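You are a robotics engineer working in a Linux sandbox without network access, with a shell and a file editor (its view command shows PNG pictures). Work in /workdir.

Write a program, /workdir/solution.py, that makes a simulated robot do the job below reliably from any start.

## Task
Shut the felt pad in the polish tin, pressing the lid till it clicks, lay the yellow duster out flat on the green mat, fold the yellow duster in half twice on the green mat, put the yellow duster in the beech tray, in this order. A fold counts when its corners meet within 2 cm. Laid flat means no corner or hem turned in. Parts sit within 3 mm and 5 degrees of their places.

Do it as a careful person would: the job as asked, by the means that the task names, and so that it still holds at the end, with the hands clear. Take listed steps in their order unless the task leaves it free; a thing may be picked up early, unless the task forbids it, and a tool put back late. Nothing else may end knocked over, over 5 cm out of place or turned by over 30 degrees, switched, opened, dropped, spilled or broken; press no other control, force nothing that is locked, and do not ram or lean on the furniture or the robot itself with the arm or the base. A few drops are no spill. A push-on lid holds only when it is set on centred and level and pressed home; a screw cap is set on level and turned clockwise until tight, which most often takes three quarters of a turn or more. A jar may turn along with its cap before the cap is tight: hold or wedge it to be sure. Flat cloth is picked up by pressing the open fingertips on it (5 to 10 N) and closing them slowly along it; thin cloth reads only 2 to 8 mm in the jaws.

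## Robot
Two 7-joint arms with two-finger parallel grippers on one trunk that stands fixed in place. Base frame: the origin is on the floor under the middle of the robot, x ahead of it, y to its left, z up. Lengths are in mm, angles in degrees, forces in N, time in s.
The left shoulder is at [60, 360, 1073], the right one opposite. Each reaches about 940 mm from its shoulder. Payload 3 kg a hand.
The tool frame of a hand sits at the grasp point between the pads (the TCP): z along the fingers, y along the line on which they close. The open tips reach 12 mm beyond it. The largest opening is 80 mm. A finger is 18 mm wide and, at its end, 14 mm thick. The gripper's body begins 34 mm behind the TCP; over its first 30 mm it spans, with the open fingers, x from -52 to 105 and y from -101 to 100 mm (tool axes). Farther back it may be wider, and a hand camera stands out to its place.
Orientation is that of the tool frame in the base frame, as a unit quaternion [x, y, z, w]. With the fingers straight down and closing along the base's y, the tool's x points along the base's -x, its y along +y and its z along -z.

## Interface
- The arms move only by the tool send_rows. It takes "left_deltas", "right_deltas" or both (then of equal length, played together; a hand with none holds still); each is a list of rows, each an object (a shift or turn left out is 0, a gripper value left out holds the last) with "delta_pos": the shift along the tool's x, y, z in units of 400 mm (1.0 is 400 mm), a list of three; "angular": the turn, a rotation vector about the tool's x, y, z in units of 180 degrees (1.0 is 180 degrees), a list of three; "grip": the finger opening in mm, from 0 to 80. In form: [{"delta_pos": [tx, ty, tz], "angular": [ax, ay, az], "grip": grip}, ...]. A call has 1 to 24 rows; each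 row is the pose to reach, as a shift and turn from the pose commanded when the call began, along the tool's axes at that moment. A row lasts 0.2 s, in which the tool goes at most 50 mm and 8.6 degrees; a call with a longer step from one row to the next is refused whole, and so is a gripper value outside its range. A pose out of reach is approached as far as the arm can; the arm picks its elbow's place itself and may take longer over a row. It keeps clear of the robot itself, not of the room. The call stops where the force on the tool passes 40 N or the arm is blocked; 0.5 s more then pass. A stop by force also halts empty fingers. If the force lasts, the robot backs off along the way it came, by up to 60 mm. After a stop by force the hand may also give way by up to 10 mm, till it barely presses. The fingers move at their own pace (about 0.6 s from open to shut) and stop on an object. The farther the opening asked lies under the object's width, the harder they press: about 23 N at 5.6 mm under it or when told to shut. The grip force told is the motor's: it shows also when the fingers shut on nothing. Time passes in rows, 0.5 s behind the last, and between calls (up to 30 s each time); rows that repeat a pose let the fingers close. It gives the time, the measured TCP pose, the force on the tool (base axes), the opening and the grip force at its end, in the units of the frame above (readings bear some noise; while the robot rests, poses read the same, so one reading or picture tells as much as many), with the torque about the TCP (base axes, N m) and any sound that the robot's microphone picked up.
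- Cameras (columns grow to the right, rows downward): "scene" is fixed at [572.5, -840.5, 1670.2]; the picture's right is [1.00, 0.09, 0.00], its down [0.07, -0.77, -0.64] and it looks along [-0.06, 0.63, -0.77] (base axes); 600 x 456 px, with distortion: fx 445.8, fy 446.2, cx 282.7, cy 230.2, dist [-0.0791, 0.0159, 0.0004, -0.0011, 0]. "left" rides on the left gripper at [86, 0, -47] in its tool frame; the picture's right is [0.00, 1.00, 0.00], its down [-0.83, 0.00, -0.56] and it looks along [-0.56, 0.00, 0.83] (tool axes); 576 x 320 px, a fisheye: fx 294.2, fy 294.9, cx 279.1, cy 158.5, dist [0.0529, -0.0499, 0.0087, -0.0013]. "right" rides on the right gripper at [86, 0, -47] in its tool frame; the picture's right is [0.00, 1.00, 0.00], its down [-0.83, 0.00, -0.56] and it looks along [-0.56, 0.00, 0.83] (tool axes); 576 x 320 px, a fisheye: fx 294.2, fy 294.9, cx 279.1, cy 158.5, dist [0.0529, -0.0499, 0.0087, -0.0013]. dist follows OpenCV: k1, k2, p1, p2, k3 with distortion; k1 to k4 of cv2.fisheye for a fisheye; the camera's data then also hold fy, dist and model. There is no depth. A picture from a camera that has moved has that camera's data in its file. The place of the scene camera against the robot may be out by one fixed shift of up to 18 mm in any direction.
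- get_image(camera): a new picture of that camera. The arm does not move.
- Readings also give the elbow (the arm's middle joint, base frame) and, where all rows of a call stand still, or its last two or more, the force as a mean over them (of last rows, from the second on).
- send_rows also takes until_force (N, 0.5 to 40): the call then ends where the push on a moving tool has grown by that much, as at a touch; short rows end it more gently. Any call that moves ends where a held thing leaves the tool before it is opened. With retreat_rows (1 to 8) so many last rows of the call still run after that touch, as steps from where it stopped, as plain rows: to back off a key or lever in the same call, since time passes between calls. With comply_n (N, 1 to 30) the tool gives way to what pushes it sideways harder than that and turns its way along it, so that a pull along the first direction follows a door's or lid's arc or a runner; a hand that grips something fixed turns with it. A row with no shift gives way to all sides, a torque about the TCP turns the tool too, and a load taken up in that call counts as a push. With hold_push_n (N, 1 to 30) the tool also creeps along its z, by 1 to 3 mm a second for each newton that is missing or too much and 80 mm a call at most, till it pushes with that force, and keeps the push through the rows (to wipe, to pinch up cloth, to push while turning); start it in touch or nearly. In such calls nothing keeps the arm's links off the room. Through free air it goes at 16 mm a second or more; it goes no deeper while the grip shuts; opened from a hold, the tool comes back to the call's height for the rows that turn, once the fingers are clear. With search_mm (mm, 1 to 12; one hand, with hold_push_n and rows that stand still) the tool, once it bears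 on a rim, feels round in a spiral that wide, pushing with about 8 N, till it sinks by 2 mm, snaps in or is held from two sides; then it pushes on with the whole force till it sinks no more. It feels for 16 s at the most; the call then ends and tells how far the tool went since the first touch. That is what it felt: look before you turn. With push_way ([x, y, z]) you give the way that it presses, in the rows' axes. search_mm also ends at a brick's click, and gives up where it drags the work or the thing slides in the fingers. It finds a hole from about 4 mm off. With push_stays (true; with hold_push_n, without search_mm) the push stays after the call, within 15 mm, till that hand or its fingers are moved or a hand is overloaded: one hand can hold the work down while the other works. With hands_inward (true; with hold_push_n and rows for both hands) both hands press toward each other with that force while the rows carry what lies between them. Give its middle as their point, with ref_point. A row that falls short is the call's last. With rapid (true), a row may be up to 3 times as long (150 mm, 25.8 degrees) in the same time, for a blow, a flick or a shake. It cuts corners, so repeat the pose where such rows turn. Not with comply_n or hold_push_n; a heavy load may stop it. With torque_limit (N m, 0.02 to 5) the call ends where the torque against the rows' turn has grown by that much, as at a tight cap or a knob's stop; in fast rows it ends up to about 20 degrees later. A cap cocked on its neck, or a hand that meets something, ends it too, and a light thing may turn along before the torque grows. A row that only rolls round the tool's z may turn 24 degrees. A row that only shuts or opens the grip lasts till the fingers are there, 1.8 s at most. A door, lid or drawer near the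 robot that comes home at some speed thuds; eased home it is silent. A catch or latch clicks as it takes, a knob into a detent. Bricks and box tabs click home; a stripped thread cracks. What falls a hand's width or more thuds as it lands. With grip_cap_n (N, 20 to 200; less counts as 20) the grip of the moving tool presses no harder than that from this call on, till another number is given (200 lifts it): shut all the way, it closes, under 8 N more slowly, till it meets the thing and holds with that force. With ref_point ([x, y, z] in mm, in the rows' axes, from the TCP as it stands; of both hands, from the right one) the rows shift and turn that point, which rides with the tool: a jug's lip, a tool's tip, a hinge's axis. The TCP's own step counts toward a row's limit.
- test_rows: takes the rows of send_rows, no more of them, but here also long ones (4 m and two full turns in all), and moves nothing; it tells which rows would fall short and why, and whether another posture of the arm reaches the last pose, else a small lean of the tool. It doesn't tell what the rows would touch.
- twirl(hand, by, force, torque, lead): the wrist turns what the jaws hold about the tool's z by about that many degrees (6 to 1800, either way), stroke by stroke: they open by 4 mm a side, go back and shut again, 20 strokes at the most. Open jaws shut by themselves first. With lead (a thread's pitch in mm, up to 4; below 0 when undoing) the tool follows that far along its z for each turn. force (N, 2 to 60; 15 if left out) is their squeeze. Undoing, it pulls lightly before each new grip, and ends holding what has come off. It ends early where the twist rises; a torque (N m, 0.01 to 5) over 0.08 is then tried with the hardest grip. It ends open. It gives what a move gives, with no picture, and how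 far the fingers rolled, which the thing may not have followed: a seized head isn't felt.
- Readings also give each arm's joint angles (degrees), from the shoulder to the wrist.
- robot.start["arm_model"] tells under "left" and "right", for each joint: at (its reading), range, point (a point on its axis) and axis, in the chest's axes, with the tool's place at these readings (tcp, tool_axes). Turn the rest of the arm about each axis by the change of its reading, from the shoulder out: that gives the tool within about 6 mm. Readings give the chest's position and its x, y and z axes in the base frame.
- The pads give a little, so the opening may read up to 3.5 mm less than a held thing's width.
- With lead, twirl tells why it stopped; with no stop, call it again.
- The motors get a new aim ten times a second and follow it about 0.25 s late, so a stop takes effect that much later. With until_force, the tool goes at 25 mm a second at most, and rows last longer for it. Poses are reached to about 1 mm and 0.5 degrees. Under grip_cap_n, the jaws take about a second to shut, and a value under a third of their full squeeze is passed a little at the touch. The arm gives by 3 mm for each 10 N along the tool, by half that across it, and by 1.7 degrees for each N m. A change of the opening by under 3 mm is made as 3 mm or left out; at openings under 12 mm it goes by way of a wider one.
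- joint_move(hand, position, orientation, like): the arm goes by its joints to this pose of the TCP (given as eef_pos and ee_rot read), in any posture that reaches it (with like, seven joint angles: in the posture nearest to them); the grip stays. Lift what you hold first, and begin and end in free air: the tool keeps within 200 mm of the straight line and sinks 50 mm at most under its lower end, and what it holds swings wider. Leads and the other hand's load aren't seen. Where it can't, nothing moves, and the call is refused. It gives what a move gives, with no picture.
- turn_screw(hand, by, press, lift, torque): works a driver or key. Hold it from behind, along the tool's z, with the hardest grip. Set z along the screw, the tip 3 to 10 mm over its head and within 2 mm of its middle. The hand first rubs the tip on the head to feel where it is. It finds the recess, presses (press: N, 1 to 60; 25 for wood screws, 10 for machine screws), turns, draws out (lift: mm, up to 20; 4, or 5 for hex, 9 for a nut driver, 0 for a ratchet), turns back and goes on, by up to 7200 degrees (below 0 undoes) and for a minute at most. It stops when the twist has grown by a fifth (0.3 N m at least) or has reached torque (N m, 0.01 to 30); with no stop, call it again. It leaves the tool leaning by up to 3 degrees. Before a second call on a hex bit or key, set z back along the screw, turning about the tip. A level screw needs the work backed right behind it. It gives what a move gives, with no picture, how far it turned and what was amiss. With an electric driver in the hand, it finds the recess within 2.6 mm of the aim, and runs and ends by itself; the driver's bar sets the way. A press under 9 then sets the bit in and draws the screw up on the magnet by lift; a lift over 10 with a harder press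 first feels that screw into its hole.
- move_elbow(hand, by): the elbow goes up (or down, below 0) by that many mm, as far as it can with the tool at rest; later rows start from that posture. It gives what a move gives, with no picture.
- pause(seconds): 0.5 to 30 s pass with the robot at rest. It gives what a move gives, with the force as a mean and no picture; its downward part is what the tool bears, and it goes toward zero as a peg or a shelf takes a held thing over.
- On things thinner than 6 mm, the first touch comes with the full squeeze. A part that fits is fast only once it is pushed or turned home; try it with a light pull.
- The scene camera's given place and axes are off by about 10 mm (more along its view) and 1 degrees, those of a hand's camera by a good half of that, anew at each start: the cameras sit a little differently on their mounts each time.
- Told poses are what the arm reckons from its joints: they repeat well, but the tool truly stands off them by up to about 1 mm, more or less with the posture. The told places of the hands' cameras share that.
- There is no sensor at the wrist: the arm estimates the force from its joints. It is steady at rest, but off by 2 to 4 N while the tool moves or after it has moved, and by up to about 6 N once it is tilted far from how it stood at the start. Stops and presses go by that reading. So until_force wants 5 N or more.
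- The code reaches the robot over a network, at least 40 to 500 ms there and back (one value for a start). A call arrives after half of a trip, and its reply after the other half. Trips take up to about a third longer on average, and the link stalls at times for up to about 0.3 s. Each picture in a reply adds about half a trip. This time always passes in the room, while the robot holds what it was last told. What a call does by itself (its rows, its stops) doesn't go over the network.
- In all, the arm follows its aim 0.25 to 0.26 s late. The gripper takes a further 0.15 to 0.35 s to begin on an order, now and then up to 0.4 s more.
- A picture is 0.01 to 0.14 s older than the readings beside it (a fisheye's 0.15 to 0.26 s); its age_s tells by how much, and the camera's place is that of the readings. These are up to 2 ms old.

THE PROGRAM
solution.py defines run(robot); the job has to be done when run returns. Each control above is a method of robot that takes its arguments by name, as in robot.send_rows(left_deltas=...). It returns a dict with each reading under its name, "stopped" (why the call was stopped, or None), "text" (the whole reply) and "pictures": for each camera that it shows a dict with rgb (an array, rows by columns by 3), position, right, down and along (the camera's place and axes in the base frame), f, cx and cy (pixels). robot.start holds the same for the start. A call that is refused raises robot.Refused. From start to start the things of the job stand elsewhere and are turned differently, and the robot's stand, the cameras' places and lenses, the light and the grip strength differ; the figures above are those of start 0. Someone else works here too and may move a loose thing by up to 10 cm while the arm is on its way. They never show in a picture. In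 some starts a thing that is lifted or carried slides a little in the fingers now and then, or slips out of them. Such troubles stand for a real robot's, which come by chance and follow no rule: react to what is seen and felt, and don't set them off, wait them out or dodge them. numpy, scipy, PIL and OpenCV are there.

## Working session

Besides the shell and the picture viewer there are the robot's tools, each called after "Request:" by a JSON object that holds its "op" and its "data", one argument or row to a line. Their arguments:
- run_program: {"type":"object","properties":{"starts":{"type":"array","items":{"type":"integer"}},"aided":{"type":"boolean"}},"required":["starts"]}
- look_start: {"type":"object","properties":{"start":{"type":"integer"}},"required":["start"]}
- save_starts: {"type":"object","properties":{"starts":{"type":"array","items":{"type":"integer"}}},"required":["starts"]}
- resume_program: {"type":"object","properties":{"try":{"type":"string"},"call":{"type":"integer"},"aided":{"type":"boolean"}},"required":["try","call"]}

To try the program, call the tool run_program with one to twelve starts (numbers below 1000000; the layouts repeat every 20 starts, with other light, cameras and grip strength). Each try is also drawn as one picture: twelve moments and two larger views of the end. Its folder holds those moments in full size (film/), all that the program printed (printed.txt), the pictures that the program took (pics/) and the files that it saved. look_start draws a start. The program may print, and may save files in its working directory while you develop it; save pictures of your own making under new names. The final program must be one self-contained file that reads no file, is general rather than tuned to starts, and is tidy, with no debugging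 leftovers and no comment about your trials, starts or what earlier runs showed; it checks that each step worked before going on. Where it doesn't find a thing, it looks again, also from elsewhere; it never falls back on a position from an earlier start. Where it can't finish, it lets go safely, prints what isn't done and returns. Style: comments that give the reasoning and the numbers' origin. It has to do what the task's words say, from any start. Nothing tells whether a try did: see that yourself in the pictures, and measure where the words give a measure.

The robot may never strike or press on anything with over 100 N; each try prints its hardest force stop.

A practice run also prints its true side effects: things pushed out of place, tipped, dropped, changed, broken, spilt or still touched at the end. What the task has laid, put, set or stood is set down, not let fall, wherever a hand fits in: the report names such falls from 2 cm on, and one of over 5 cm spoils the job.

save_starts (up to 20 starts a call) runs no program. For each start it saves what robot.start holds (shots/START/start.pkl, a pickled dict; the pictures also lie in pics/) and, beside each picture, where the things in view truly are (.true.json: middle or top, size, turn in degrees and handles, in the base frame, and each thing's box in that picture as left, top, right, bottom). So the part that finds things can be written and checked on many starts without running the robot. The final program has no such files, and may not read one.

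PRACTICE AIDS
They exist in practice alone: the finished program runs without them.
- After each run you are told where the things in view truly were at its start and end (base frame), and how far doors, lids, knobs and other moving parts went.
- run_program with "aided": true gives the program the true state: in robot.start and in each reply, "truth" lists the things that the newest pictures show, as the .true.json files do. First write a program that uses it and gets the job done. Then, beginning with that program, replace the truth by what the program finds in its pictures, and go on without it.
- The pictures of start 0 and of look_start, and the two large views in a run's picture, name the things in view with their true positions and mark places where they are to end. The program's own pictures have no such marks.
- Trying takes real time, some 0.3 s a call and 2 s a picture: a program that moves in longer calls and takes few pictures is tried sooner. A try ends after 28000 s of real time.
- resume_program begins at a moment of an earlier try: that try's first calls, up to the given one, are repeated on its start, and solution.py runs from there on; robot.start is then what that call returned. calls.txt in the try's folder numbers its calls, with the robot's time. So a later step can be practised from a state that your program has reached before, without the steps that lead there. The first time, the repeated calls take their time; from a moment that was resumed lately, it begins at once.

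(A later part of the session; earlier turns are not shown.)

```bash
cd /workdir; cat dev/e8.py; echo ------; cat dev/e9.py
```

```text
SG = (('left', 1), ('right', -1)); H = ('left', 'right')
def V(x, y, z=0.0): return np.array([x, y, z], float)
def flat(p): return V(p[0], p[1])
def dirn(a): return V(np.cos(np.radians(a)), np.sin(np.radians(a)))
def perp(e): return V(-e[1], e[0])
def rect(c, a, lx, ly): return np.array([flat(c) + sx * lx / 2 * dirn(a) + sy * ly / 2 * dirn(a + 90) for sx, sy in [(-1, -1), (1, -1), (1, 1), (-1, 1)]])
def outside(P, q): return -cv2.pointPolygonTest(np.float32(P[:, :2]), (float(q[0]), float(q[1])), True)
W0 = {}
def upd(b):
    for t in b.last.get('truth') or []: W0[t['name'] + ('top' if 'top' in t else '')] = t
NP = [0]
def snap(b, cam, tag):
    NP[0] += 1; b.pic(cam, f'p{NP[0]:02d}_{tag}')
    for t in b.truth or []: W0[t['name'] + ('top' if 'top' in t else '')] = t
def tray(): t = W0['beech traytop']; return flat(t['top']), (t['yaw'] + 45) % 90 - 45
def board(): t = W0['polished walnut board']; return flat(t['centre']), (t['yaw'] + 180) % 180 - 90
def pos(n): return flat(W0[n]['centre'])
def view(b, h, c, yaw, z, tag):
    off = Rot.from_euler('z', yaw, degrees=True).apply([25, 0, 0])
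    b.go(**{h: ([c[0] + off[0], c[1] + off[1], z], tool(yaw, 30), 80)}); snap(b, h, tag)
def best_yaw(c, r, others):
    T = rect(*tray(), 236, 236)
    def room(a):
        pts = [c + s * (r + 18) * dirn(a + 90) for s in (1, -1)]
        return min(40, *[outside(T, p) for p in pts], *[np.linalg.norm(p - o) - 30 for p in pts for o in others]) - abs(a) * .02
    return max(range(-90, 91, 10), key=room)
def tin_step(b):
    h = 'right'; names = ['felt pad', 'red tin lid', 'polish tin']
    def hover(n, top, yaw, tag, g=80):
        for k in range(2):
            c = pos(n); b.go(right=(c + Z * (top + 60), tool(yaw), g)); snap(b, h, tag)
            if np.linalg.norm(pos(n) - c) < 3: break
            say('moved', n, c, pos(n))
        return pos(n)
    b.go(right=(pos('polish tin') + Z * 900, tool(0)))
    hover('polish tin', 781, -60, 'tinA'); b.go(right=(None, tool(30))); hover('polish tin', 781, 120, 'tinB'); b.go(right=(None, tool(30)))
    y = best_yaw(pos('felt pad'), 20, [pos(n) for n in names[1:]])
    b.go(right=(pos('felt pad') + Z * 850, tool(y)))
    c = hover('felt pad', 757, y, 'pad')
    b.go(right=(c + Z * 790, None, 60)); b.go(step=10, right=(c + Z * 762.5,))
    b.go(opts=dict(grip_cap_n=20), right=(None, None, 0)); b.show(h, 'padgrip')
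    b.go(right=(c + Z * 841, None, 0)); snap(b, h, 'padheld')
    t = pos('polish tin'); b.go(right=(t + Z * 841, None, 0)); snap(b, h, 'padover'); t = pos('polish tin')
    b.go(step=10, right=(t + Z * 812, None, 0)); b.go(step=4, right=(t + Z * 795, None, 0)); b.show(h, 'padin'); upd(b); print(W0['felt pad'])
    b.go(right=(None, None, 50)); print(b.last['text'][-200:]); b.go(right=(t + Z * 841, None, 80)); snap(b, h, 'padin'); print(W0['felt pad'])
    y = best_yaw(pos('red tin lid'), 30, [pos('polish tin')])
    b.go(right=(pos('red tin lid') + Z * 850, tool(y)))
    c = hover('red tin lid', 756, y, 'lid')
    b.go(right=(c + Z * 790,)); b.go(step=10, right=(c + Z * 756,))
    b.go(opts=dict(grip_cap_n=40), right=(None, None, 0)); b.show(h, 'lidgrip')
    b.go(right=(c + Z * 841, None, 0)); snap(b, h, 'lidheld')
    t = pos('polish tin'); b.go(right=(t + Z * 841, None, 0)); snap(b, h, 'lidover'); t = pos('polish tin') + V(*LIDERR)
    b.go(step=10, right=(t + Z * 803, None, 0))
    b.go(step=3, opts=dict(until_force=6), right=(t + Z * 775, None, 0)); b.show(h, 'lidtouch'); print(b.last['text'][:600]); upd(b); print(W0['red tin lid'], W0['polish tin'])
    p, R = b.cmd[h]
    b.send({h: [(p, R, 0)] * 10}, hold_push_n=28, **(dict(search_mm=4) if SEARCH else {})); b.show(h, 'lidpress'); print(b.last['text'][:900]); print({k: v for k, v in b.last.items() if 'sound' in k or 'hear' in k}); upd(b)
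    say('lid', LIDERR, SEARCH, W0['red tin lid']['centre'], W0['red tin lid']['tilt'], W0['polish tin']['centre'], 'click' in b.last['text'])
    b.go(right=(None, None, 80)); b.go(right=(t + Z * 845,)); snap(b, h, 'shut')
    b.go(opts=dict(grip_cap_n=200), right=(t + Z * 900,))
def move_tray(b, goals):
    c, a = tray(); g = lambda c, a, z: c + dirn(a + 90) * 114.5 + Z * z
    b.go(right=[(flat(b.cmd['right'][0]) + Z * 900,), (g(c, a, 840), tool(a), 40)]); snap(b, 'right', 'wall'); c, a = tray()
    b.go(step=15, right=(g(c, a, 763), tool(a), 40)); b.go(right=(None, None, 0)); b.show('right', 'wall')
    b.go(step=20, turn=4, right=[(g(c, a, 763), tool(a), 0) for c, a in goals]); b.show('right', 'tray')
    b.go(right=(None, None, 30)); b.go(right=(b.cmd['right'][0] + Z * 130,)); upd(b); print(tray(), goals)
def plan_tray(edge):
    c, a = tray(); tin = pos('polish tin'); best = None
    for a1 in (a, a / 2, 0):
        for dx in range(-30, 201, 10):
            c1 = c + V(dx, 0); c1[1] += edge - rect(c1, a1, 236, 236)[:, 1].max()
            for way in ([(c1, a1)], [(c + V(dx, 0), a1), (c1, a1)]):
                ps = [(c, a)] + way; gap = min(outside(rect(p + (q - p) * k, u + (v - u) * k, 236, 236), tin) - 30 for (p, u), (q, v) in zip(ps, ps[1:]) for k in np.linspace(0, 1, 12)[1:])
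                cost = np.linalg.norm(c1 - c) + abs(dx) + abs(a1 - a) + 30 * len(way) + 20 * max(0, 20 - gap)
                if gap > 8 and (best is None or cost < best[0]): best = cost, way
    return best[1] if best else None
def press(b, h, q, zs, R, W=80):
    b.go(**{h: [(flat(q) + Z * (zs + 70), R, W), (flat(q) + Z * (zs + 27),)]})
    b.go(step=5, opts=dict(until_force=5), **{h: (flat(q) + Z * 745,)}); b.show(h, 'press')
def glide(b, h, q, R1, step=25, push=5):
    p, R = b.cmd[h]; d = flat(q) - flat(p); rv = (R.inv() * R1).as_rotvec()
    n = int(np.ceil(max(np.linalg.norm(d) / step, np.degrees(np.linalg.norm(rv)) / 8, 1)))
    b.send({h: [(p + d * i / n, R * Rot.from_rotvec(rv * i / n), None) for i in range(n + 1)]}, hold_push_n=push); b.show(h, 'glide')
def rise(b, hs, dz=50): b.go(**{h: (b.cmd[h][0] + Z * dz,) for h in hs})
def duster(): return np.array(W0['yellow duster']['own_corners']) * [1, 1, 0]
def look2(b, goal, tag):
    b.go(right=([goal[0] - 60, goal[1] - 330, 1000], tool(60)), left=([goal[0], goal[1] + 100, 1000], tool(-90)))
    view(b, 'left', goal, -90, 1060, tag); b.last['truth'] = b.truth
def run(robot):
    global LIDERR, SEARCH
    b = Bot(robot); no = start_no(robot); upd(b)
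    idx = [4, 2, 14, 15, 6, 9, 17, 3, 13, 16, 19, 0].index(no)
    two, W2, off, push, lean, seqn = [(0, 80, 70, 7, 0, 0), (0, 80, 45, 10, 0, 0), (1, 80, 0, 7, 0, 0), (1, 80, 0, 7, 12, 0), (1, 60, 0, 7, 12, 0), (1, 80, 0, 7, 12, 1)][idx % 6]
    LIDERR = [(0, 0), (1, 0), (2, 0), (0, 0), (1.5, 0), (3, 0)][idx % 6]; SEARCH = idx % 6 >= 3
    say('variant', two, W2, off, push, lean, seqn)
    b.go(left=([560, 230, 1130], tool(0, 30), 80), right=([700, -330, 1130], tool(0, 30), 80)); snap(b, 'left', 'surveyL'); snap(b, 'right', 'surveyR')
    mat = flat(W0['green mattop']['top'])
    tin_step(b)
    low = rect(*board(), 360, 170)[:, 1].min() - mat[1]; high = rect(*tray(), 236, 236)[:, 1].max() - mat[1]
    L = np.clip(low - 175, -25, 55); home = None
    if high + 180 < L: L = max(high + 180, min(L, 19))
    else:
        way = plan_tray(mat[1] + L - 180); home = tray(); view(b, 'right', tray()[0], 0, 1060, 'tray'); move_tray(b, way)
    goal = mat + V(0, L); print('lane', L, low, high)
    b.go(right=([goal[0] - 60, goal[1] - 330, 1000], tool(60)))
    # off the board
    view(b, 'left', pos('yellow duster'), -90, 1060, 'onboard')
    q = np.array(W0['yellow duster']['corners']); c = pos('yellow duster'); q = q[np.argsort(q[:, 0])]; u = unit(q[2:].mean(0) - q[:2].mean(0))
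    bc, ba = board(); B = rect(bc, ba, 360, 170)
    cands = [(abs(k) + 3 * abs(l - 12), c + k * u + l * perp(u)) for k in range(-110, 111, 5) for l in range(-15, 21, 5)]
    p = min([x for x in cands if max(outside(B, x[1] + s * 47 * u) for s in (1, -1)) < -10], key=lambda x: x[0])[1]; print('press offset', p - c)
    press(b, 'left', p, 770, tool(ang(u) - 90))
    nb = dirn(ba - 90); p1 = p + nb * (85 + 22 - (p - bc) @ nb)
    glide(b, 'left', p1, tool(ba - 90))
    b.go(step=5, opts=dict(until_force=5), left=(flat(b.cmd['left'][0]) + Z * 745,)); b.show('left', 'retouch')
    glide(b, 'left', flat(b.cmd['left'][0]) + nb * 60, tool(ba - 90))
    glide(b, 'left', goal + V((p - c) @ u, -30), tool(-90)); rise(b, ['left'], 60)
    if low < L + 170:
        view(b, 'left', board()[0] + V(0, -60), -90, 1060, 'board')
        bc, ba = board(); nb = dirn(ba + 90); sg = -np.sign(ba)
        q = bc - nb * 85 + sg * dirn(ba) * (140 if abs(ba) > 8 else 60); need = L + 175 - low
        b.go(left=[(q - nb * 25 + Z * 850, tool(ba - 90), 0), (q - nb * 25 + Z * 759,)])
        b.go(step=10, left=(q + nb * (need * .85 - 9) + Z * 759,)); b.show('left', 'pushed')
        b.go(left=[(b.cmd['left'][0] - nb * 10,), (b.cmd['left'][0] - nb * 10 + Z * 100,)]); upd(b); say('board', need, (board()[0] - bc).round(), board()[1] - ba, rect(*board(), 360, 170)[:, 1].min() - mat[1] - L)
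    view(b, 'left', goal, -90, 1060, 'strip0'); b.last['truth'] = b.truth; st(b, 'strip0')
    oc = duster(); e, n = frame(oc); p = oc[0] + 131 * e + 42 * n; a0 = ang(e) - 12
    press(b, 'left', p, 750, tool(a0 - 90))
    glide(b, 'left', goal, tool(a0 - 90 - 45 - ang(e) / 2)); glide(b, 'left', goal + V(-128, 0), tool(-192)); rise(b, ['left'], 60)
    view(b, 'left', goal, -90, 1060, 'strip1'); b.last['truth'] = b.truth; st(b, 'strip1')
    oc = duster(); e, n = frame(oc); o = oc[0]; say('  strip', [[int((c - o) @ e), int((c - o) @ n)] for c in oc[1:]])
    P = lambda s, t, z=0: o + s * e + t * n + Z * z
    a = {'left': (-8, 42), 'right': (215, 35)}; z1 = {'left': (30, 278), 'right': (253, 268)}; hh = 115
    sp = {h: (P(*a[h]), tool(ang(n) - sg * 90)) for h, sg in SG}
    ready(b, sp); pinchN(b, sp, 38, zs=746); say('  tt', [b.last[h + '_opening'] for h in H])
    def w(k, z, g=0): return {h: (P(*(np.array(a[h]) * (1 - k) + np.array(z1[h]) * k), 755 + z), sp[h][1], g) for h in H}
    b.go(step=30, **seq(w(.12, hh * .65), w(.5, hh), w(.85, hh * .7), w(1.03, 30))); b.go(step=10, **w(.98, 1)); show2(b, H, 'opened'); st(b, 'pulled')
    b.send({h: [(b.cmd[h][0], sp[h][1], g) for g in (0, 0, 44, 44)] + [(b.cmd[h][0] + n * 8 * i, sp[h][1], 44) for i in range(1, 4)] for h in H}, hold_push_n=3); show2(b, H, 'spread')
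    rise(b, H)
    look2(b, goal, 'flat'); st(b, 'flat', 1); oc = duster()
    if W0['yellow duster']['lies_open'] < 0.9: return
    # fold 1
    mL, mR = (oc[0] + oc[1]) / 2, (oc[3] + oc[2]) / 2; e = unit(mR - mL); n = perp(e)
    sp = {'left': (mL + 22 * e, tool(ang(n) - 90)), 'right': (mR - 22 * e, tool(ang(n) + 90))}
    ready(b, sp); pinchN(b, sp, 44)
    if min(b.last[h + '_opening'] for h in H) < 1: say('missed'); return
    half = np.linalg.norm(mR - mL) / 2 - 22
    def at(x, z, g=0): return {h: ([x, goal[1] + sg * half, z], tool(-sg * 90), g) for h, sg in SG}
    x0 = (mL[0] + mR[0]) / 2
    b.go(step=25, **seq(at(x0, 930), at(goal[0] + 110, 925))); st(b, 'hang1'); show2(b, H, 'hang1')
    xe = goal[0] - 75
    b.go(step=20, **seq(at(goal[0] + 80, 885), at(xe + 30, 775), at(xe, 760))); st(b, 'down1')
    b.go(step=10, **seq(at(xe - 5, 762, 30), at(xe - 10, 770, 30), at(xe - 15, 810, 30)))
    look2(b, goal, 'fold1'); st(b, 'fold1', 1); oc = duster()
    # fold 2
    mL, mR = (oc[0] + oc[1]) / 2, (oc[3] + oc[2]) / 2; e = unit(mR - mL); n = perp(e)
    press(b, 'left', (mL + mR) / 2 - 72 * n, 746, tool(ang(n))); glide(b, 'left', goal, tool(-90)); rise(b, ['left'], 60)
    view(b, 'left', goal, -90, 1060, 'turned'); b.last['truth'] = b.truth; st(b, 'turned'); oc = duster()
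    mL, mR = (oc[0] + oc[1]) / 2, (oc[3] + oc[2]) / 2; e = unit(mR - mL); n = perp(e); m = (mL + mR) / 2   # n points to the open edge (-y)
    if two: lat = {'left': 120, 'right': 20}
    else: lat = {'left': 146 - off}
    hs = list(lat); sgn = dict(SG)
    sp = {h: (m - lat[h] * n, tool(ang(n) + (0 if h == 'left' else 180), -lean)) for h in hs}
    if two: ready(b, sp)
    else: b.go(left=(sp['left'][0] + Z * 900, sp['left'][1]))
    if seqn:
        for h in hs: pinchN(b, {h: sp[h]}, W2, push, zs=745)
    else: pinchN(b, sp, W2, push, zs=745)
    say('  f2', [b.last[h + '_opening'] for h in hs])
    def at(x, z, g=0): return {h: ([x, goal[1] - 73 + lat[h], z], tool(-sgn[h] * 90, -lean), g) for h in hs}
    b.go(step=25, **seq(at(m[0], 920), at(goal[0] + 110, 915))); st(b, 'hang2', 1); show2(b, hs, 'hang2'); b.pic('scene')
    xe = goal[0] - 65
    b.go(step=20, **seq(at(goal[0] + 80, 870), at(xe + 30, 778), at(xe, 765))); st(b, 'down2')
    b.go(step=10, **seq(at(xe - 5, 767, 40), at(xe - 15, 775, 40), at(xe - 25, 820, 40)))
    look2(b, goal, 'fold2'); st(b, 'fold2', 1)
    b.go(left=([goal[0], goal[1] + 300, 1050],))
    if home is not None:
        view(b, 'right', tray()[0], 0, 1060, 'tray2'); move_tray(b, way[-2::-1] + [home])
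    view(b, 'right', goal + V(0, -60), 90, 1060, 'packet')
    q = np.array(W0['yellow duster']['corners']); oc = duster(); m = oc.mean(0); x0 = q[:, 0].min(); print(q)
    R = tool(90); pinchN(b, {'right': (V(x0 + 16, m[1] + 73), R)}, 56, zs=752); say('  carry', b.last['right_opening'])
    tc, ta = tray(); u = dirn(ta)
    def at(s, z, g=0): return (tc + u * s + Z * z, tool(90 + ta), g)
    b.go(step=25, right=[(flat(b.cmd['right'][0]) + V(50, 0, 870), R, 0), (flat(b.cmd['right'][0]) + V(60, 0, 950), R, 0), at(75, 950)]); st(b, 'hang3'); b.show('right', 'hang3'); b.pic('scene')
    b.go(step=15, right=[at(75, 905), at(55, 875), at(-45, 785), at(-65, 772)]); st(b, 'down3')
    b.go(step=10, right=[at(-68, 774, 30), at(-72, 782, 30), at(-80, 830, 30)])
    view(b, 'right', tc, 90, 1060, 'final'); b.last['truth'] = b.truth; st(b, 'final', 1)
------
def run(robot):
    b = Bot(robot); no = start_no(robot); upd(b)
    idx = [0, 20, 40, 60, 11, 31, 51, 71, 7, 27, 10, 30].index(no)
    v = dict(WL=80, WR=80, iL=26, iR=15, push=7, drag=35, loose=0, first=None, wide=0, tilt=0)
    ch = [{}, dict(drag=0), dict(WL=60, WR=60), dict(WL=50, WR=50, push=10), dict(loose=13), dict(iL=42), dict(push=11), dict(push=4), dict(first='right'), dict(wide=8), dict(WL=60, WR=80), dict(tilt=12)][idx]
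    v.update(ch); lift, gap, Wc = [(60, 6, 50), (90, 6, 50), (60, -10, 50), (90, 6, 70)][idx % 4]; cap = 40 if idx % 2 else None
    say('variant', ch, lift, gap, Wc, cap)
    goal = fetch(b); unpleat(b, goal, cap)
    if W0['yellow duster']['lies_open'] < 0.85: return
    stretch(b, goal, (1, 3)); stretch(b, goal, (0, 2))
    look2(b, goal, 'flat'); st(b, 'flat', 1)
    if not fold1(b, goal): return
    oc = duster()
    mL, mR = (oc[0] + oc[1]) / 2, (oc[3] + oc[2]) / 2; e = unit(mR - mL); n = perp(e); m = (mL + mR) / 2   # n points to the open edge (-y)
    rel('fold1', -e, n, True)
    lat = {'left': 146 - v['iL'], 'right': v['iR']}; sgn = dict(SG); Ws = {'left': v['WL'], 'right': v['WR']}; to = {'left': 0, 'right': v['loose']}
    sp = {h: (m - lat[h] * n, tool(ang(n) + (0 if h == 'left' else 180), -10 if v['iL'] > 30 else 0)) for h in H}
    ready(b, sp)
    for hs in ([H] if not v['first'] else [['right'], ['left']]):
        s1 = {h: sp[h] for h in hs}; land(b, s1, Ws, 745); gather(b, s1, Ws, v['push'], to)
    say('   f2', [(b.last[h + '_opening'], b.last[h + '_grasp_force']) for h in H])
    def at(x, z, g=None, k=1): return {h: ([x, goal[1] - 73 + lat[h] + sgn[h] * k * v['wide'] / 2, z + (-v['tilt'] * k * (z > 800) if h == 'left' else 0)], tool(-sgn[h] * 90, -10 if v['iL'] > 30 else 0), to[h] if g is None else g) for h in H}
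    xs = goal[0] + 60 + v['drag']; xe = goal[0] - 65
    b.go(step=20, **seq(at(m[0], 915), at(xs + 20, 910))); st(b, 'hang2'); show2(b, H, 'hang2'); b.pic('scene')
    b.go(step=15, **seq(at(xs - 10, 862), at(xe + 25, 778), at(xe, 765))); st(b, 'down2')
    b.go(step=10, **seq(at(xe - 5, 767, 40), at(xe - 15, 775, 40), at(xe - 25, 820, 40)))
    look2(b, goal, 'fold2'); st(b, 'fold2'); rel('fold2', V(1, 0), V(0, -1))
    b.go(left=([goal[0], goal[1] + 300, 1050],))
    # turn the packet so that its second fold faces the tray
    tc, ta = tray(); u = dirn(ta - 90)
    press(b, 'right', pos('yellow duster'), 760, tool(0), 60); glide(b, 'right', tc - u * 255, tool(90 + ta)); rise(b, ['right'], 60)
    view(b, 'right', tc - u * 255, 90, 1060, 'packet'); rel('turned', -u, -perp(u) * -1)
    q = np.array(W0['yellow duster']['corners']); c = pos('yellow duster'); front = max((flat(p) - c) @ u for p in q); print(q, c)
    g = c + u * (front + gap - Wc / 2); R = tool(ta); sp = {'right': (g, R)}; Ws = {'right': Wc}
    land(b, sp, Ws, 760); gather(b, sp, Ws); say('   carry', b.last['right_opening'], b.last['right_grasp_force'])
    def at(s, z, g=0): return (tc + u * s + Z * z, R, g)
    s0 = (g - tc) @ u
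    b.go(step=15, right=[at(s0 + 20, 755 + lift), at(-20, 755 + lift), at(40, 790), at(68, 772)]); st(b, 'down3')
    b.go(step=10, right=[at(70, 774, 30), at(73, 782, 30), at(78, 830, 30)])
    view(b, 'right', tc, 90, 1060, 'final'); b.last['truth'] = b.truth; st(b, 'final'); rel('final', -u, perp(u))
```

```bash
cd /workdir; grep -h -A1 "  off" runs/011*/log.txt | cut -c1-330 | sort | uniq -c | sort -rn | head -30; echo; grep -H STOPPED runs/010*/log.txt runs/011*/log.txt | cut -c1-250; cat dev/mp.py; ls runs/011_start31 runs/011_start31/pics
```

```text
    171 --
     22      then 2.1
     19      then 2.2
     17      then 2.6
     17      then 2.3
     15      then 2.4
     14      then 2.8
     13      then 2.7
     13      then 1.9
     12      then 3.0
     11      then 2.5
      8      then 2.0
      7      then 1.8
      6      then 3.2
      6      then 2.9
      5      then 3.3
      4      then 3.6
      4      then 1.7
      3      then 3.9
      3      then 3.5
      3      then 3.4
      3      then 3.1
      2      then 4.2
      2      then 3.8
      2      then 1.0
      2      then 0.8
      1   off right 61.3 [407.8 -50.1 999. ] [ 407.  -44. 1060.] ['right hand out of reach, approached as far as the arm can: row 6 (row 6: the arm would meet the other arm; short by 27.0 mm and 3.0 degrees)']
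      1   off right 6.5 [ 447.1 -105.9  816.9] [ 448.  -100.3  820. ] []
      1   off right 58.4 [ 408.9  -48.2 1001.9] [ 407.  -43. 1060.] ['right hand out of reach, approached as far as the arm can: row 6 (row 6: the arm would meet the other arm; short by 23.0 mm and 3.0 degrees)']
      1   off right 4.3 [ 446.7 -104.8  815.9] [ 448.  -104.3  820. ] []

runs/010_start13/log.txt:STOPPED stopped in row 1 (right hand): the force on the tool passed its limit at 40 N (the readings are from after the stop); the commanded pose is now the measured one
runs/010_start13/log.txt:STOPPED stopped in row 12 (left hand): the arm was blocked (hand on the other arm); the commanded pose is now the measured one
runs/010_start17/log.txt:STOPPED stopped in row 6 (right hand): the force on the tool passed its limit at 40 N (the readings are from after the stop); the commanded pose is now the measured one
runs/010_start2/log.txt:STOPPED stopped in row 6 (right hand): the force on the tool passed its limit at 40 N (the readings are from after the stop); the commanded pose is now the measured one
runs/010_start2/log.txt:STOPPED stopped in row 1 (right hand): the force on the tool passed its limit at 40 N (the readings are from after the stop); the commanded pose is now the measured one
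runs/010_start3/log.txt:STOPPED stopped in row 6 (right hand): the force on the tool passed its limit at 40 N (the readings are from after the stop); the commanded pose is now the measured one
runs/010_start4/log.txt:STOPPED stopped in row 5 (left hand): the force on the tool passed its limit at 40 N (the readings are from after the stop); the commanded pose is now the measured one
runs/010_start9/log.txt:STOPPED stopped in row 9 (left hand): the force on the tool passed its limit at 40 N (the readings are from after the stop); the commanded pose is now the measured one
runs/010_start9/log.txt:STOPPED stopped in row 5 (left hand): the force on the tool passed its limit at 40 N (the readings are from after the stop); the commanded pose is now the measured one
import cv2,numpy as np,glob,sys,pickle
# usage: mp.py run starts tags cols scale [crop]
run,starts,tags=sys.argv[1],sys.argv[2].split(','),sys.argv[3].split(',')
cols=int(sys.argv[4]); sc=float(sys.argv[5]); crop=len(sys.argv)>6
ims=[]
for s in starts:
    for t in tags:
        fs=sorted(glob.glob(f'/workdir/runs/{run}_start{s}/p*_{t}.pkl'))
        if not fs: ims.append(None); continue
        for f in (fs if '*' in t else fs[-1:]):
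            i=pickle.load(open(f,'rb'))[0]['rgb'][:,:,::-1]
            if i.shape[0]!=320: i=cv2.resize(i,(576,320))
            if crop: i=i[:,110:450]
            i=np.clip(i*1.2,0,255).astype(np.uint8); i=cv2.resize(i,None,fx=sc,fy=sc,interpolation=cv2.INTER_CUBIC if sc>1 else cv2.INTER_AREA)
            cv2.putText(i,f'{s} '+f.split('/')[-1][:-4],(3,12),0,.42,(255,255,255),1); ims.append(i)
z=next(i for i in ims if i is not None)*0; ims=[z if i is None else i for i in ims]
while len(ims)%cols: ims.append(z)
cv2.imwrite('/workdir/viz/a.png',np.vstack([np.hstack(ims[i:i+cols]) for i in range(0,len(ims),cols)]))
runs/011_start31:
calls.txt
film
film.png
log.txt
p01_strip0.pkl
p02_strip1.pkl
p03_flat0.pkl
p04_flat.pkl
p05_fold1.pkl
p06_turned.pkl
p07_fold2.pkl
p08_packet.pkl
p09_final.pkl
pics
printed.txt
solution.py

runs/011_start31/pics:
000_left.json
000_left.png
000_right.json
000_right.png
000_scene.json
000_scene.png
014_left.json
014_left.png
024_left.json
024_left.png
047_left.json
047_left.png
070_left.json
070_left.png
089_left.json
089_left.png
098_left.json
098_left.png
109_scene.json
109_scene.png
117_left.json
117_left.png
127_right.json
127_right.png
137_right.json
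137_right.png
```

```bash
cd /workdir; for s in 0 31 11 10; do echo == $s; grep -A22 "> turned" runs/011_start$s/log.txt | cut -c1-220 | head -24; done
```

```text
== 0
  > turned 176.1 [[695, -141, 741], [692, -145, 744], [384, -150, 746], [388, -153, 741]] 0.52 757.0 d01,32,03,12 5 7 307 308
  off left 2.4 [534.7 -25.7 767.4] [536.4 -27.3 767. ] []
     then 2.5
  off right 2.2 [ 541.1 -132.4  768.3] [ 539.3 -132.3  767. ] []
     then 2.2
touch t=189.8 left pos=[536.1, -26.2, 755.0] F=[-1.6, -2.3, 1.1] open=80.0 gf=0.0 real=656
touch t=189.8 right pos=[539.6, -131.5, 755.3] F=[-0.4, -0.5, 0.9] open=80.0 gf=0.1 real=656
pinch t=196.2 left pos=[536.1, -27.6, 754.8] F=[-1.3, -1.8, 6.8] open=4.6 gf=23.0 real=701
pinch t=196.2 right pos=[539.8, -131.3, 754.4] F=[-3.0, 0.3, 6.8] open=5.8 gf=3.2 real=701
shut t=198.2 left pos=[536.1, -27.6, 754.8] F=[-1.1, -2.6, 5.2] open=4.6 gf=22.5 real=717
shut t=198.2 right pos=[539.5, -131.8, 754.7] F=[-1.2, 1.8, 2.3] open=3.9 gf=23.0 real=717
  off left 2.2 [652.6 -27.1 908. ] [653. -28. 910.] []
     then 2.4
  > hang2 204.0 [[654, -111, 755], [676, -128, 777], [635, -141, 775], [643, -138, 772]] 0.11 927.0 d01,32,03,12 35 9 33 43
hang2 t=204.0 left pos=[652.4, -26.6, 908.2] F=[-1.4, -2.6, 0.1] open=4.6 gf=22.9 real=757
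hang2 t=204.0 right pos=[652.3, -134.0, 908.9] F=[-1.0, 2.8, -0.3] open=3.9 gf=22.9 real=757
  > down2 209.3 [[616, -113, 745], [596, -135, 741], [579, -135, 741], [587, -127, 741]] 0.23 783.0 d01,32,03,12 30 11 32 17
  > fold2 218.3 [[610, -116, 745], [589, -137, 741], [573, -136, 741], [580, -128, 741]] 0.29 766.0 d01,32,03,12 29 10 32 16
press t=229.0 right pos=[506.1, -70.3, 756.3] F=[-1.2, 0.6, 0.8] open=60.0 gf=0.7 real=842
glide t=232.7 right pos=[435.8, -140.8, 756.0] F=[0.9, 1.4, 4.7] open=60.3 gf=0.1 real=865
  off right 3.6 [ 435.3 -141.4  812.5] [ 435.8 -140.8  816. ] []
     then 3.1
[[ 350.  -72.  744.]
== 31
  > turned 139.3 [[695, -111, 741], [693, -114, 742], [388, -125, 744], [390, -123, 741]] 0.51 757.0 d01,32,03,12 3 4 305 305
  off right 3.0 [ 540.4 -107.6  765. ] [ 541.  -105.3  766.8] []
     then 3.0
touch t=148.7 left pos=[538.5, -12.5, 756.6] F=[0.0, 1.0, 0.6] open=79.9 gf=0.0 real=574
touch t=148.7 right pos=[541.5, -106.7, 756.7] F=[-1.6, 0.6, 2.1] open=79.7 gf=0.1 real=574
pinch t=154.7 left pos=[537.5, -14.3, 756.3] F=[-0.3, -0.6, 7.0] open=4.5 gf=12.0 real=612
pinch t=154.7 right pos=[541.7, -106.4, 758.4] F=[-0.4, 0.7, 7.3] open=6.9 gf=25.3 real=612
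shut t=155.7 left pos=[537.5, -14.3, 756.4] F=[0.6, -1.1, 3.5] open=4.5 gf=12.3 real=619
shut t=155.7 right pos=[541.5, -106.4, 759.1] F=[0.3, 0.7, 4.5] open=6.6 gf=24.2 real=619
  > hang2 159.9 [[657, -116, 773], [656, -111, 785], [623, -117, 776], [630, -113, 775]] 0.08 930.0 d01,32,03,12 13 8 27 34
hang2 t=159.9 left pos=[652.8, -16.2, 908.7] F=[0.5, 2.3, -0.5] open=4.3 gf=11.5 real=651
hang2 t=159.9 right pos=[651.2, -104.5, 909.3] F=[0.8, 0.8, 0.7] open=4.8 gf=39.5 real=651
  off right 3.1 [ 472.8 -103.4  768. ] [ 473.  -104.3  765. ] []
     then 3.2
  > down2 165.3 [[587, -122, 744], [579, -119, 746], [577, -124, 741], [583, -115, 742]] 0.21 787.0 d01,32,03,12 8 10 8 7
  off right 4.3 [ 446.7 -104.8  815.9] [ 448.  -104.3  820. ] []
     then 4.2
  > fold2 174.0 [[584, -110, 744], [583, -104, 746], [574, -113, 741], [580, -103, 742]] 0.25 778.0 d01,32,03,12 6 11 8 13
press t=183.5 right pos=[501.7, -44.7, 756.7] F=[0.8, 0.5, 2.6] open=60.1 gf=0.2 real=731
glide t=186.7 right pos=[448.4, -135.0, 756.2] F=[0.5, 2.2, 6.3] open=60.1 gf=0.4 real=750
  off right 3.4 [ 447.5 -136.5  813.3] [ 448.4 -135.   816.2] []
     then 3.0
[[ 364.  -71.  757.]
== 11
  > turned 168.3 [[699, -107, 741], [697, -110, 743], [389, -129, 743], [393, -127, 741]] 0.52 757.0 d01,32,03,12 4 4 306 308
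  off right 2.0 [ 543.1 -105.2  899.6] [ 543.5 -103.3  900. ] []
     then 2.1
touch t=181.2 left pos=[536.9, 1.8, 755.6] F=[-0.5, -0.3, -0.4] open=80.2 gf=0.0 real=687
touch t=181.2 right pos=[544.3, -101.7, 755.7] F=[-0.4, -1.2, 2.0] open=79.8 gf=0.0 real=687
pinch t=187.7 left pos=[537.8, 1.1, 754.4] F=[-0.3, -0.2, 8.0] open=4.2 gf=13.7 real=730
pinch t=187.7 right pos=[544.8, -101.8, 755.1] F=[-1.6, -1.2, 7.1] open=13.3 gf=0.3 real=730
shut t=189.0 left pos=[537.5, 1.0, 754.5] F=[0.1, -1.3, 4.4] open=4.2 gf=14.1 real=739
shut t=189.0 right pos=[544.5, -102.0, 755.4] F=[0.6, 0.2, 3.9] open=13.3 gf=0.2 real=739
  off left 2.2 [651.4   1.5 908.7] [6.53e+02 7.00e-01 9.10e+02] []
     then 2.4
  > hang2 195.2 [[650, -64, 744], [673, -66, 754], [612, -46, 750], [628, -53, 751]] 0.12 926.0 d01,32,03,12 25 17 25 64
hang2 t=195.2 left pos=[651.4, 1.7, 908.5] F=[0.2, -0.5, 0.4] open=4.2 gf=13.5 real=782
hang2 t=195.2 right pos=[652.0, -104.0, 909.3] F=[-0.2, -0.8, 0.2] open=12.9 gf=0.0 real=782
  > down2 200.5 [[624, -70, 741], [612, -83, 752], [570, -78, 741], [586, -58, 741]] 0.23 783.0 d01,32,03,12 20 25 39 43
  > fold2 209.4 [[626, -74, 741], [613, -86, 750], [571, -78, 741], [584, -59, 741]] 0.25 780.0 d01,32,03,12 19 23 44 43
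press t=218.9 right pos=[524.3, -27.7, 757.4] F=[-0.5, -0.5, 3.4] open=60.0 gf=0.1 real=860
glide t=222.5 right pos=[449.5, -135.6, 757.0] F=[1.5, 0.1, 6.3] open=60.0 gf=0.2 real=883
  off right 2.7 [ 448.5 -136.9  814.9] [ 449.5 -135.6  817. ] []
     then 2.6
  off right 2.5 [ 450.1 -109.8 1060.7] [ 448. -111. 1060.] []
     then 2.7
[[ 348.  -98.  741.]
== 10
  > turned 165.4 [[646, -87, 741], [640, -94, 745], [336, -108, 743], [343, -102, 741]] 0.52 757.0 d01,32,03,12 10 9 303 304
  off left 2.1 [484.   21.4 951.3] [485.5  22.1 950. ] []
     then 1.1
  off right 2.4 [488.7 -82.7 898.5] [490.5 -82.8 900. ] []
     then 1.7
touch t=176.8 left pos=[485.3, 21.6, 756.1] F=[-0.6, 1.1, 1.9] open=59.7 gf=0.1 real=617
touch t=176.8 right pos=[490.7, -82.9, 755.7] F=[0.7, 1.1, 0.5] open=79.5 gf=0.1 real=617
pinch t=183.0 left pos=[485.4, 22.0, 754.7] F=[-0.2, 0.5, 6.7] open=9.9 gf=25.2 real=656
pinch t=183.0 right pos=[490.9, -82.4, 755.0] F=[-0.6, 1.9, 6.7] open=4.2 gf=6.9 real=656
shut t=184.3 left pos=[485.6, 21.9, 754.7] F=[-1.8, 1.0, 5.1] open=9.9 gf=25.3 real=664
shut t=184.3 right pos=[490.9, -82.5, 755.1] F=[0.5, 2.3, 4.7] open=4.2 gf=7.4 real=664
  off left 2.1 [602.2  22.9 908.3] [603.  22. 910.] []
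     then 1.9
  off right 2.5 [602.7 -83.4 907.6] [603. -83. 910.] []
     then 2.5
  > hang2 190.9 [[595, -96, 757], [618, -101, 777], [585, -106, 772], [586, -87, 761]] 0.07 924.0 d01,32,03,12 30 21 13 33
hang2 t=190.9 left pos=[602.1, 22.6, 908.4] F=[-0.7, 0.6, -0.5] open=9.6 gf=25.1 real=702
hang2 t=190.9 right pos=[602.7, -83.4, 907.6] F=[0.0, 0.8, -1.1] open=4.2 gf=7.0 real=702
  > down2 195.6 [[552, -98, 742], [544, -101, 747], [528, -114, 741], [549, -90, 741]] 0.23 783.0 d01,32,03,12 9 31 8 21
  > fold2 203.4 [[553, -94, 742], [545, -97, 747], [530, -110, 741], [549, -86, 741]] 0.27 766.0 d01,32,03,12 9 30 9 20
press t=213.1 right pos=[473.1, -24.2, 757.0] F=[-0.9, 1.6, 1.6] open=60.3 gf=0.4 real=772
glide t=216.5 right pos=[407.2, -69.3, 756.3] F=[0.9, 3.1, 4.2] open=60.3 gf=0.2 real=793
  off right 2.8 [407.1 -69.1 813.5] [407.2 -69.3 816.3] []
```

```bash
cd /workdir; python dev/mp.py 011 0,31,11,10 turned,fold2,packet,final 4 1.0 c
```

```text
(no output)
```

View /workdir/viz/a.png

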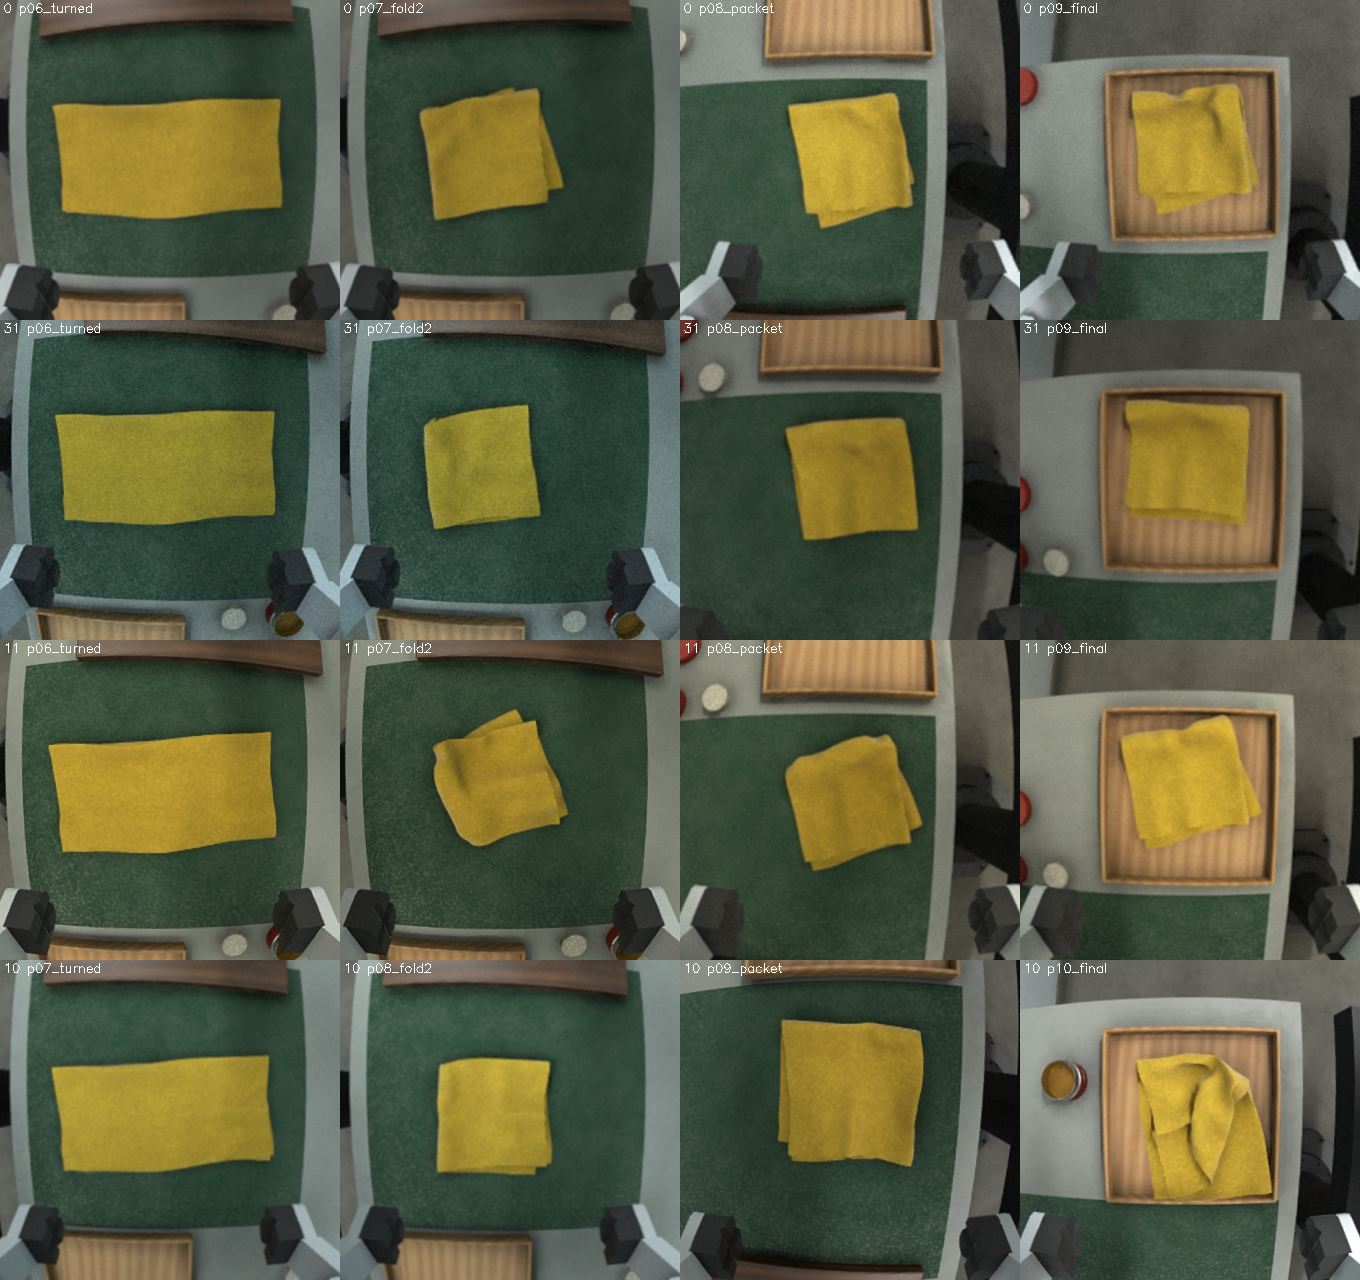

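```bash
cd /workdir; for s in 0 20 40 60 11 31 51 71 7 27 10 30; do echo "== $s $(grep -h variant runs/011_start$s/printed.txt)"; grep -hE "f2|fold1 |fold2 |carry|final max" runs/011_start$s/printed.txt | cut -c1-150; grep -h "> hang2" runs/011_start$s/log.txt | cut -c1-110; done; for s in 14 15 6 16 19 0 3 2; do echo "== 010 $s $(grep -h variant runs/010_start$s/printed.txt)"; grep -hE "f2|hang2|fold2" runs/010_start$s/printed.txt | cut -c1-150; done
```

```text
== 0 variant {} 60 6 50 None
   fold1 c1-c0 (-3, 4) c2-c3 (4, -3)
   f2 [(4.6, 22.5), (3.9, 23.0)]
   fold2 max 42 c1,c0,c3,c2 [(1, 8), (22, -13), (-8, -1), (-15, 7)] 0.29 766.0
   carry 3.0 22.9
   final max 39 c1,c0,c3,c2 [(-10, 14), (19, -12), (-7, -3), (-1, 1)] 0.28 777.0
  > hang2 204.0 [[654, -111, 755], [676, -128, 777], [635, -141, 775], [643, -138, 772]] 0.11 927.0 d01,32,03,
== 20 variant {'drag': 0} 90 6 50 40
   fold1 c1-c0 (-1, 5) c2-c3 (3, 3)
   f2 [(6.3, 11.7), (4.3, 6.1)]
   fold2 max 56 c1,c0,c3,c2 [(3, 5), (26, -18), (-9, -2), (-20, 14)] 0.29 769.0
   carry 2.3 37.6
   final max 55 c1,c0,c3,c2 [(-16, -9), (26, -19), (-2, 5), (-8, 23)] 0.29 785.0
  > hang2 169.9 [[632, -114, 752], [634, -133, 775], [602, -142, 775], [611, -135, 774]] 0.09 927.0 d01,32,03,
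== 40 variant {'WL': 60, 'WR': 60} 60 -10 50 None
   fold1 c1-c0 (-1, 4) c2-c3 (4, 4)
   f2 [(10.1, 22.4), (3.4, 25.1)]
   fold2 max 58 c1,c0,c3,c2 [(7, 8), (21, 0), (9, -20), (-36, 11)] 0.27 768.0
   carry 3.6 24.3
   final max 59 c1,c0,c3,c2 [(-28, 15), (-6, 5), (19, -23), (15, 3)] 0.28 792.0
  > hang2 192.7 [[675, -144, 760], [672, -152, 776], [630, -160, 776], [640, -138, 760]] 0.11 918.0 d01,32,03,
== 60 variant {'WL': 50, 'WR': 50, 'push': 10} 90 6 70 40
   fold1 c1-c0 (-1, 8) c2-c3 (3, 1)
   f2 [(3.2, 29.3), (2.4, 30.6)]
   fold2 max 62 c1,c0,c3,c2 [(6, 25), (22, -1), (-12, -35), (-16, 12)] 0.29 771.0
   carry 6.2 3.2
   final max 51 c1,c0,c3,c2 [(-2, 22), (17, 2), (-16, -28), (1, 4)] 0.28 787.0
  > hang2 167.5 [[644, -114, 741], [654, -136, 756], [650, -128, 757], [641, -95, 741]] 0.1 913.0 d01,32,03,12
== 11 variant {'loose': 13} 60 6 50 None
   fold1 c1-c0 (-2, 3) c2-c3 (4, 2)
   f2 [(4.2, 14.1), (13.3, 0.2)]
   fold2 max 55 c1,c0,c3,c2 [(14, 12), (28, 0), (-14, -15), (-28, 4)] 0.25 780.0
   carry 4.2 36.1
   final max 24 c1,c0,c3,c2 [(-8, 10), (8, 3), (-2, -6), (4, -6)] 0.26 777.0
  > hang2 195.2 [[650, -64, 744], [673, -66, 754], [612, -46, 750], [628, -53, 751]] 0.12 926.0 d01,32,03,12 2
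== 31 variant {'iL': 42} 90 6 50 40
   fold1 c1-c0 (-2, 3) c2-c3 (2, 2)
   f2 [(4.5, 12.3), (6.6, 24.2)]
   fold2 max 13 c1,c0,c3,c2 [(3, -4), (4, 2), (0, -4), (-6, 6)] 0.25 778.0
   carry 3.6 38.8
   final max 17 c1,c0,c3,c2 [(-3, -1), (-6, 4), (-2, -4), (11, 1)] 0.26 778.0
  > hang2 159.9 [[657, -116, 773], [656, -111, 785], [623, -117, 776], [630, -113, 775]] 0.08 930.0 d01,32,03,
== 51 variant {'push': 11} 60 -10 50 None
   fold1 c1-c0 (-2, 4) c2-c3 (3, 3)
   f2 [(5.0, 6.2), (4.8, 4.6)]
   fold2 max 42 c1,c0,c3,c2 [(-1, 9), (21, -16), (-6, 1), (-15, 6)] 0.29 765.0
   carry 8.2 31.3
   final max 50 c1,c0,c3,c2 [(-30, -3), (2, -17), (11, 8), (18, 12)] 0.29 785.0
  > hang2 187.3 [[659, -90, 746], [667, -112, 774], [639, -115, 772], [641, -111, 772]] 0.09 925.0 d01,32,03,1
== 71 variant {'push': 4} 90 6 70 40
   fold1 c1-c0 (-3, 6) c2-c3 (4, 5)
   f2 [(4.2, 11.8), (7.3, 34.4)]
   fold2 max 53 c1,c0,c3,c2 [(11, -7), (21, -20), (-16, 9), (-17, 18)] 0.28 767.0
   carry 6.7 10.2
   final max 42 c1,c0,c3,c2 [(3, -15), (16, -15), (-16, 13), (-4, 16)] 0.25 789.0
  > hang2 162.7 [[685, -70, 757], [683, -79, 769], [657, -120, 775], [659, -110, 774]] 0.09 927.0 d01,32,03,12
== 7 variant {'first': 'right'} 60 6 50 None
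   fold1 c1-c0 (-3, 5) c2-c3 (5, 2)
   f2 [(4.2, 11.4), (7.0, 27.7)]
   fold2 max 51 c1,c0,c3,c2 [(12, -12), (21, -14), (-15, 9), (-19, 18)] 0.29 765.0
   carry 7.3 18.2
   final max 36 c1,c0,c3,c2 [(3, -10), (17, -12), (-14, 8), (-6, 14)] 0.28 781.0
  > hang2 195.5 [[662, -83, 747], [667, -87, 759], [639, -119, 778], [649, -111, 776]] 0.08 924.0 d01,32,03,12
== 27 variant {'wide': 8} 90 6 50 40
   fold1 c1-c0 (-5, 5) c2-c3 (6, 5)
   f2 [(3.6, 41.0), (3.8, 13.1)]
   fold2 max 54 c1,c0,c3,c2 [(0, 10), (27, -18), (-10, -6), (-18, 12)] 0.29 776.0
   carry 3.6 40.9
   final max 53 c1,c0,c3,c2 [(-29, 17), (12, -9), (-3, -8), (21, -1)] 0.28 782.0
  > hang2 180.4 [[660, -77, 747], [672, -104, 779], [635, -107, 775], [637, -96, 776]] 0.1 928.0 d01,32,03,12 
== 10 variant {'WL': 60, 'WR': 80} 60 -10 50 None
   fold1 c1-c0 (-6, 7) c2-c3 (7, 6)
   f2 [(9.9, 25.3), (4.2, 7.4)]
   fold2 max 30 c1,c0,c3,c2 [(1, 0), (9, -3), (5, -11), (-14, 13)] 0.27 766.0
   carry 11.7 24.0
   final max 92 c1,c0,c3,c2 [(-66, 8), (22, -7), (22, -16), (22, 16)] 0.33 787.0
  > hang2 190.9 [[595, -96, 757], [618, -101, 777], [585, -106, 772], [586, -87, 761]] 0.07 924.0 d01,32,03,12
== 30 variant {'tilt': 12} 90 6 70 40
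   fold1 c1-c0 (-3, 5) c2-c3 (5, 4)
   f2 [(6.2, 10.3), (4.4, 6.1)]
   fold2 max 50 c1,c0,c3,c2 [(0, 2), (24, -16), (-6, 2), (-17, 12)] 0.28 769.0
   carry 5.1 31.3
   final max 74 c1,c0,c3,c2 [(-25, 6), (-3, 2), (-18, 5), (47, -13)] 0.27 790.0
  > hang2 174.2 [[625, -84, 750], [621, -97, 783], [594, -106, 774], [597, -98, 774]] 0.08 925.0 d01,32,03,12 
== 010 14 variant 1 80 0 7 0 0
== 010 15 variant 1 80 0 7 12 0
  f2 [5.3, 4.6]
  > hang2 213.5 [[631, -173, 774], [638, -180, 783], [586, -193, 777], [586, -174, 761]] 0.13 931.0 d01,32,03,12 13 24 46 53
  > fold2 223.4 [[552, -182, 741], [545, -191, 747], [531, -195, 745], [554, -169, 741]] 0.27 771.0 d01,32,03,12 12 34 13 14
== 010 6 variant 1 60 0 7 12 0
  f2 [3.6, 0.0]
  > hang2 180.3 [[644, -114, 741], [640, -124, 741], [631, -138, 743], [629, -135, 741]] 0.12 922.0 d01,32,03,12 10 4 25 16
  > fold2 190.1 [[623, -109, 742], [604, -132, 741], [577, -157, 744], [570, -149, 741]] 0.26 778.0 d01,32,03,12 29 11 66 36
== 010 16 variant 1 80 0 7 12 0
  f2 [7.3, 4.2]
  > hang2 197.8 [[666, -2, 785], [660, -30, 787], [640, -36, 774], [638, -15, 776]] 0.13 931.0 d01,32,03,12 28 21 32 24
  > fold2 207.9 [[592, -30, 741], [576, -58, 742], [577, -48, 741], [585, -11, 741]] 0.28 775.0 d01,32,03,12 32 37 20 10
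== 010 19 variant 1 60 0 7 12 0
  f2 [6.1, 5.1]
  > hang2 199.6 [[658, -39, 763], [657, -62, 784], [628, -62, 772], [634, -50, 779]] 0.1 921.0 d01,32,03,12 31 15 30 31
  > fold2 209.5 [[606, -37, 741], [589, -68, 741], [588, -57, 741], [583, -41, 743]] 0.28 766.0 d01,32,03,12 35 16 23 11
== 010 0 variant 1 80 0 7 12 1
  f2 [8.1, 4.8]
  > hang2 229.6 [[640, -133, 778], [645, -133, 792], [622, -152, 795], [630, -145, 780]] 0.1 939.0 d01,32,03,12 14 18 15 29
  > fold2 243.0 [[589, -133, 741], [581, -141, 742], [569, -152, 744], [574, -126, 742]] 0.27 770.0 d01,32,03,12 11 26 16 16
== 010 3 variant 0 80 45 10 0 0
== 010 2 variant 0 80 45 10 0 0
  f2 [5.5]
  > hang2 224.0 [[675, -48, 754], [672, -43, 753], [648, -70, 764], [660, -63, 763]] 0.1 931.0 d01,32,03,12 5 13 23 37
  > fold2 234.3 [[608, -55, 741], [609, -50, 742], [573, -86, 743], [589, -63, 741]] 0.26 779.0 d01,32,03,12 5 28 20 50
```

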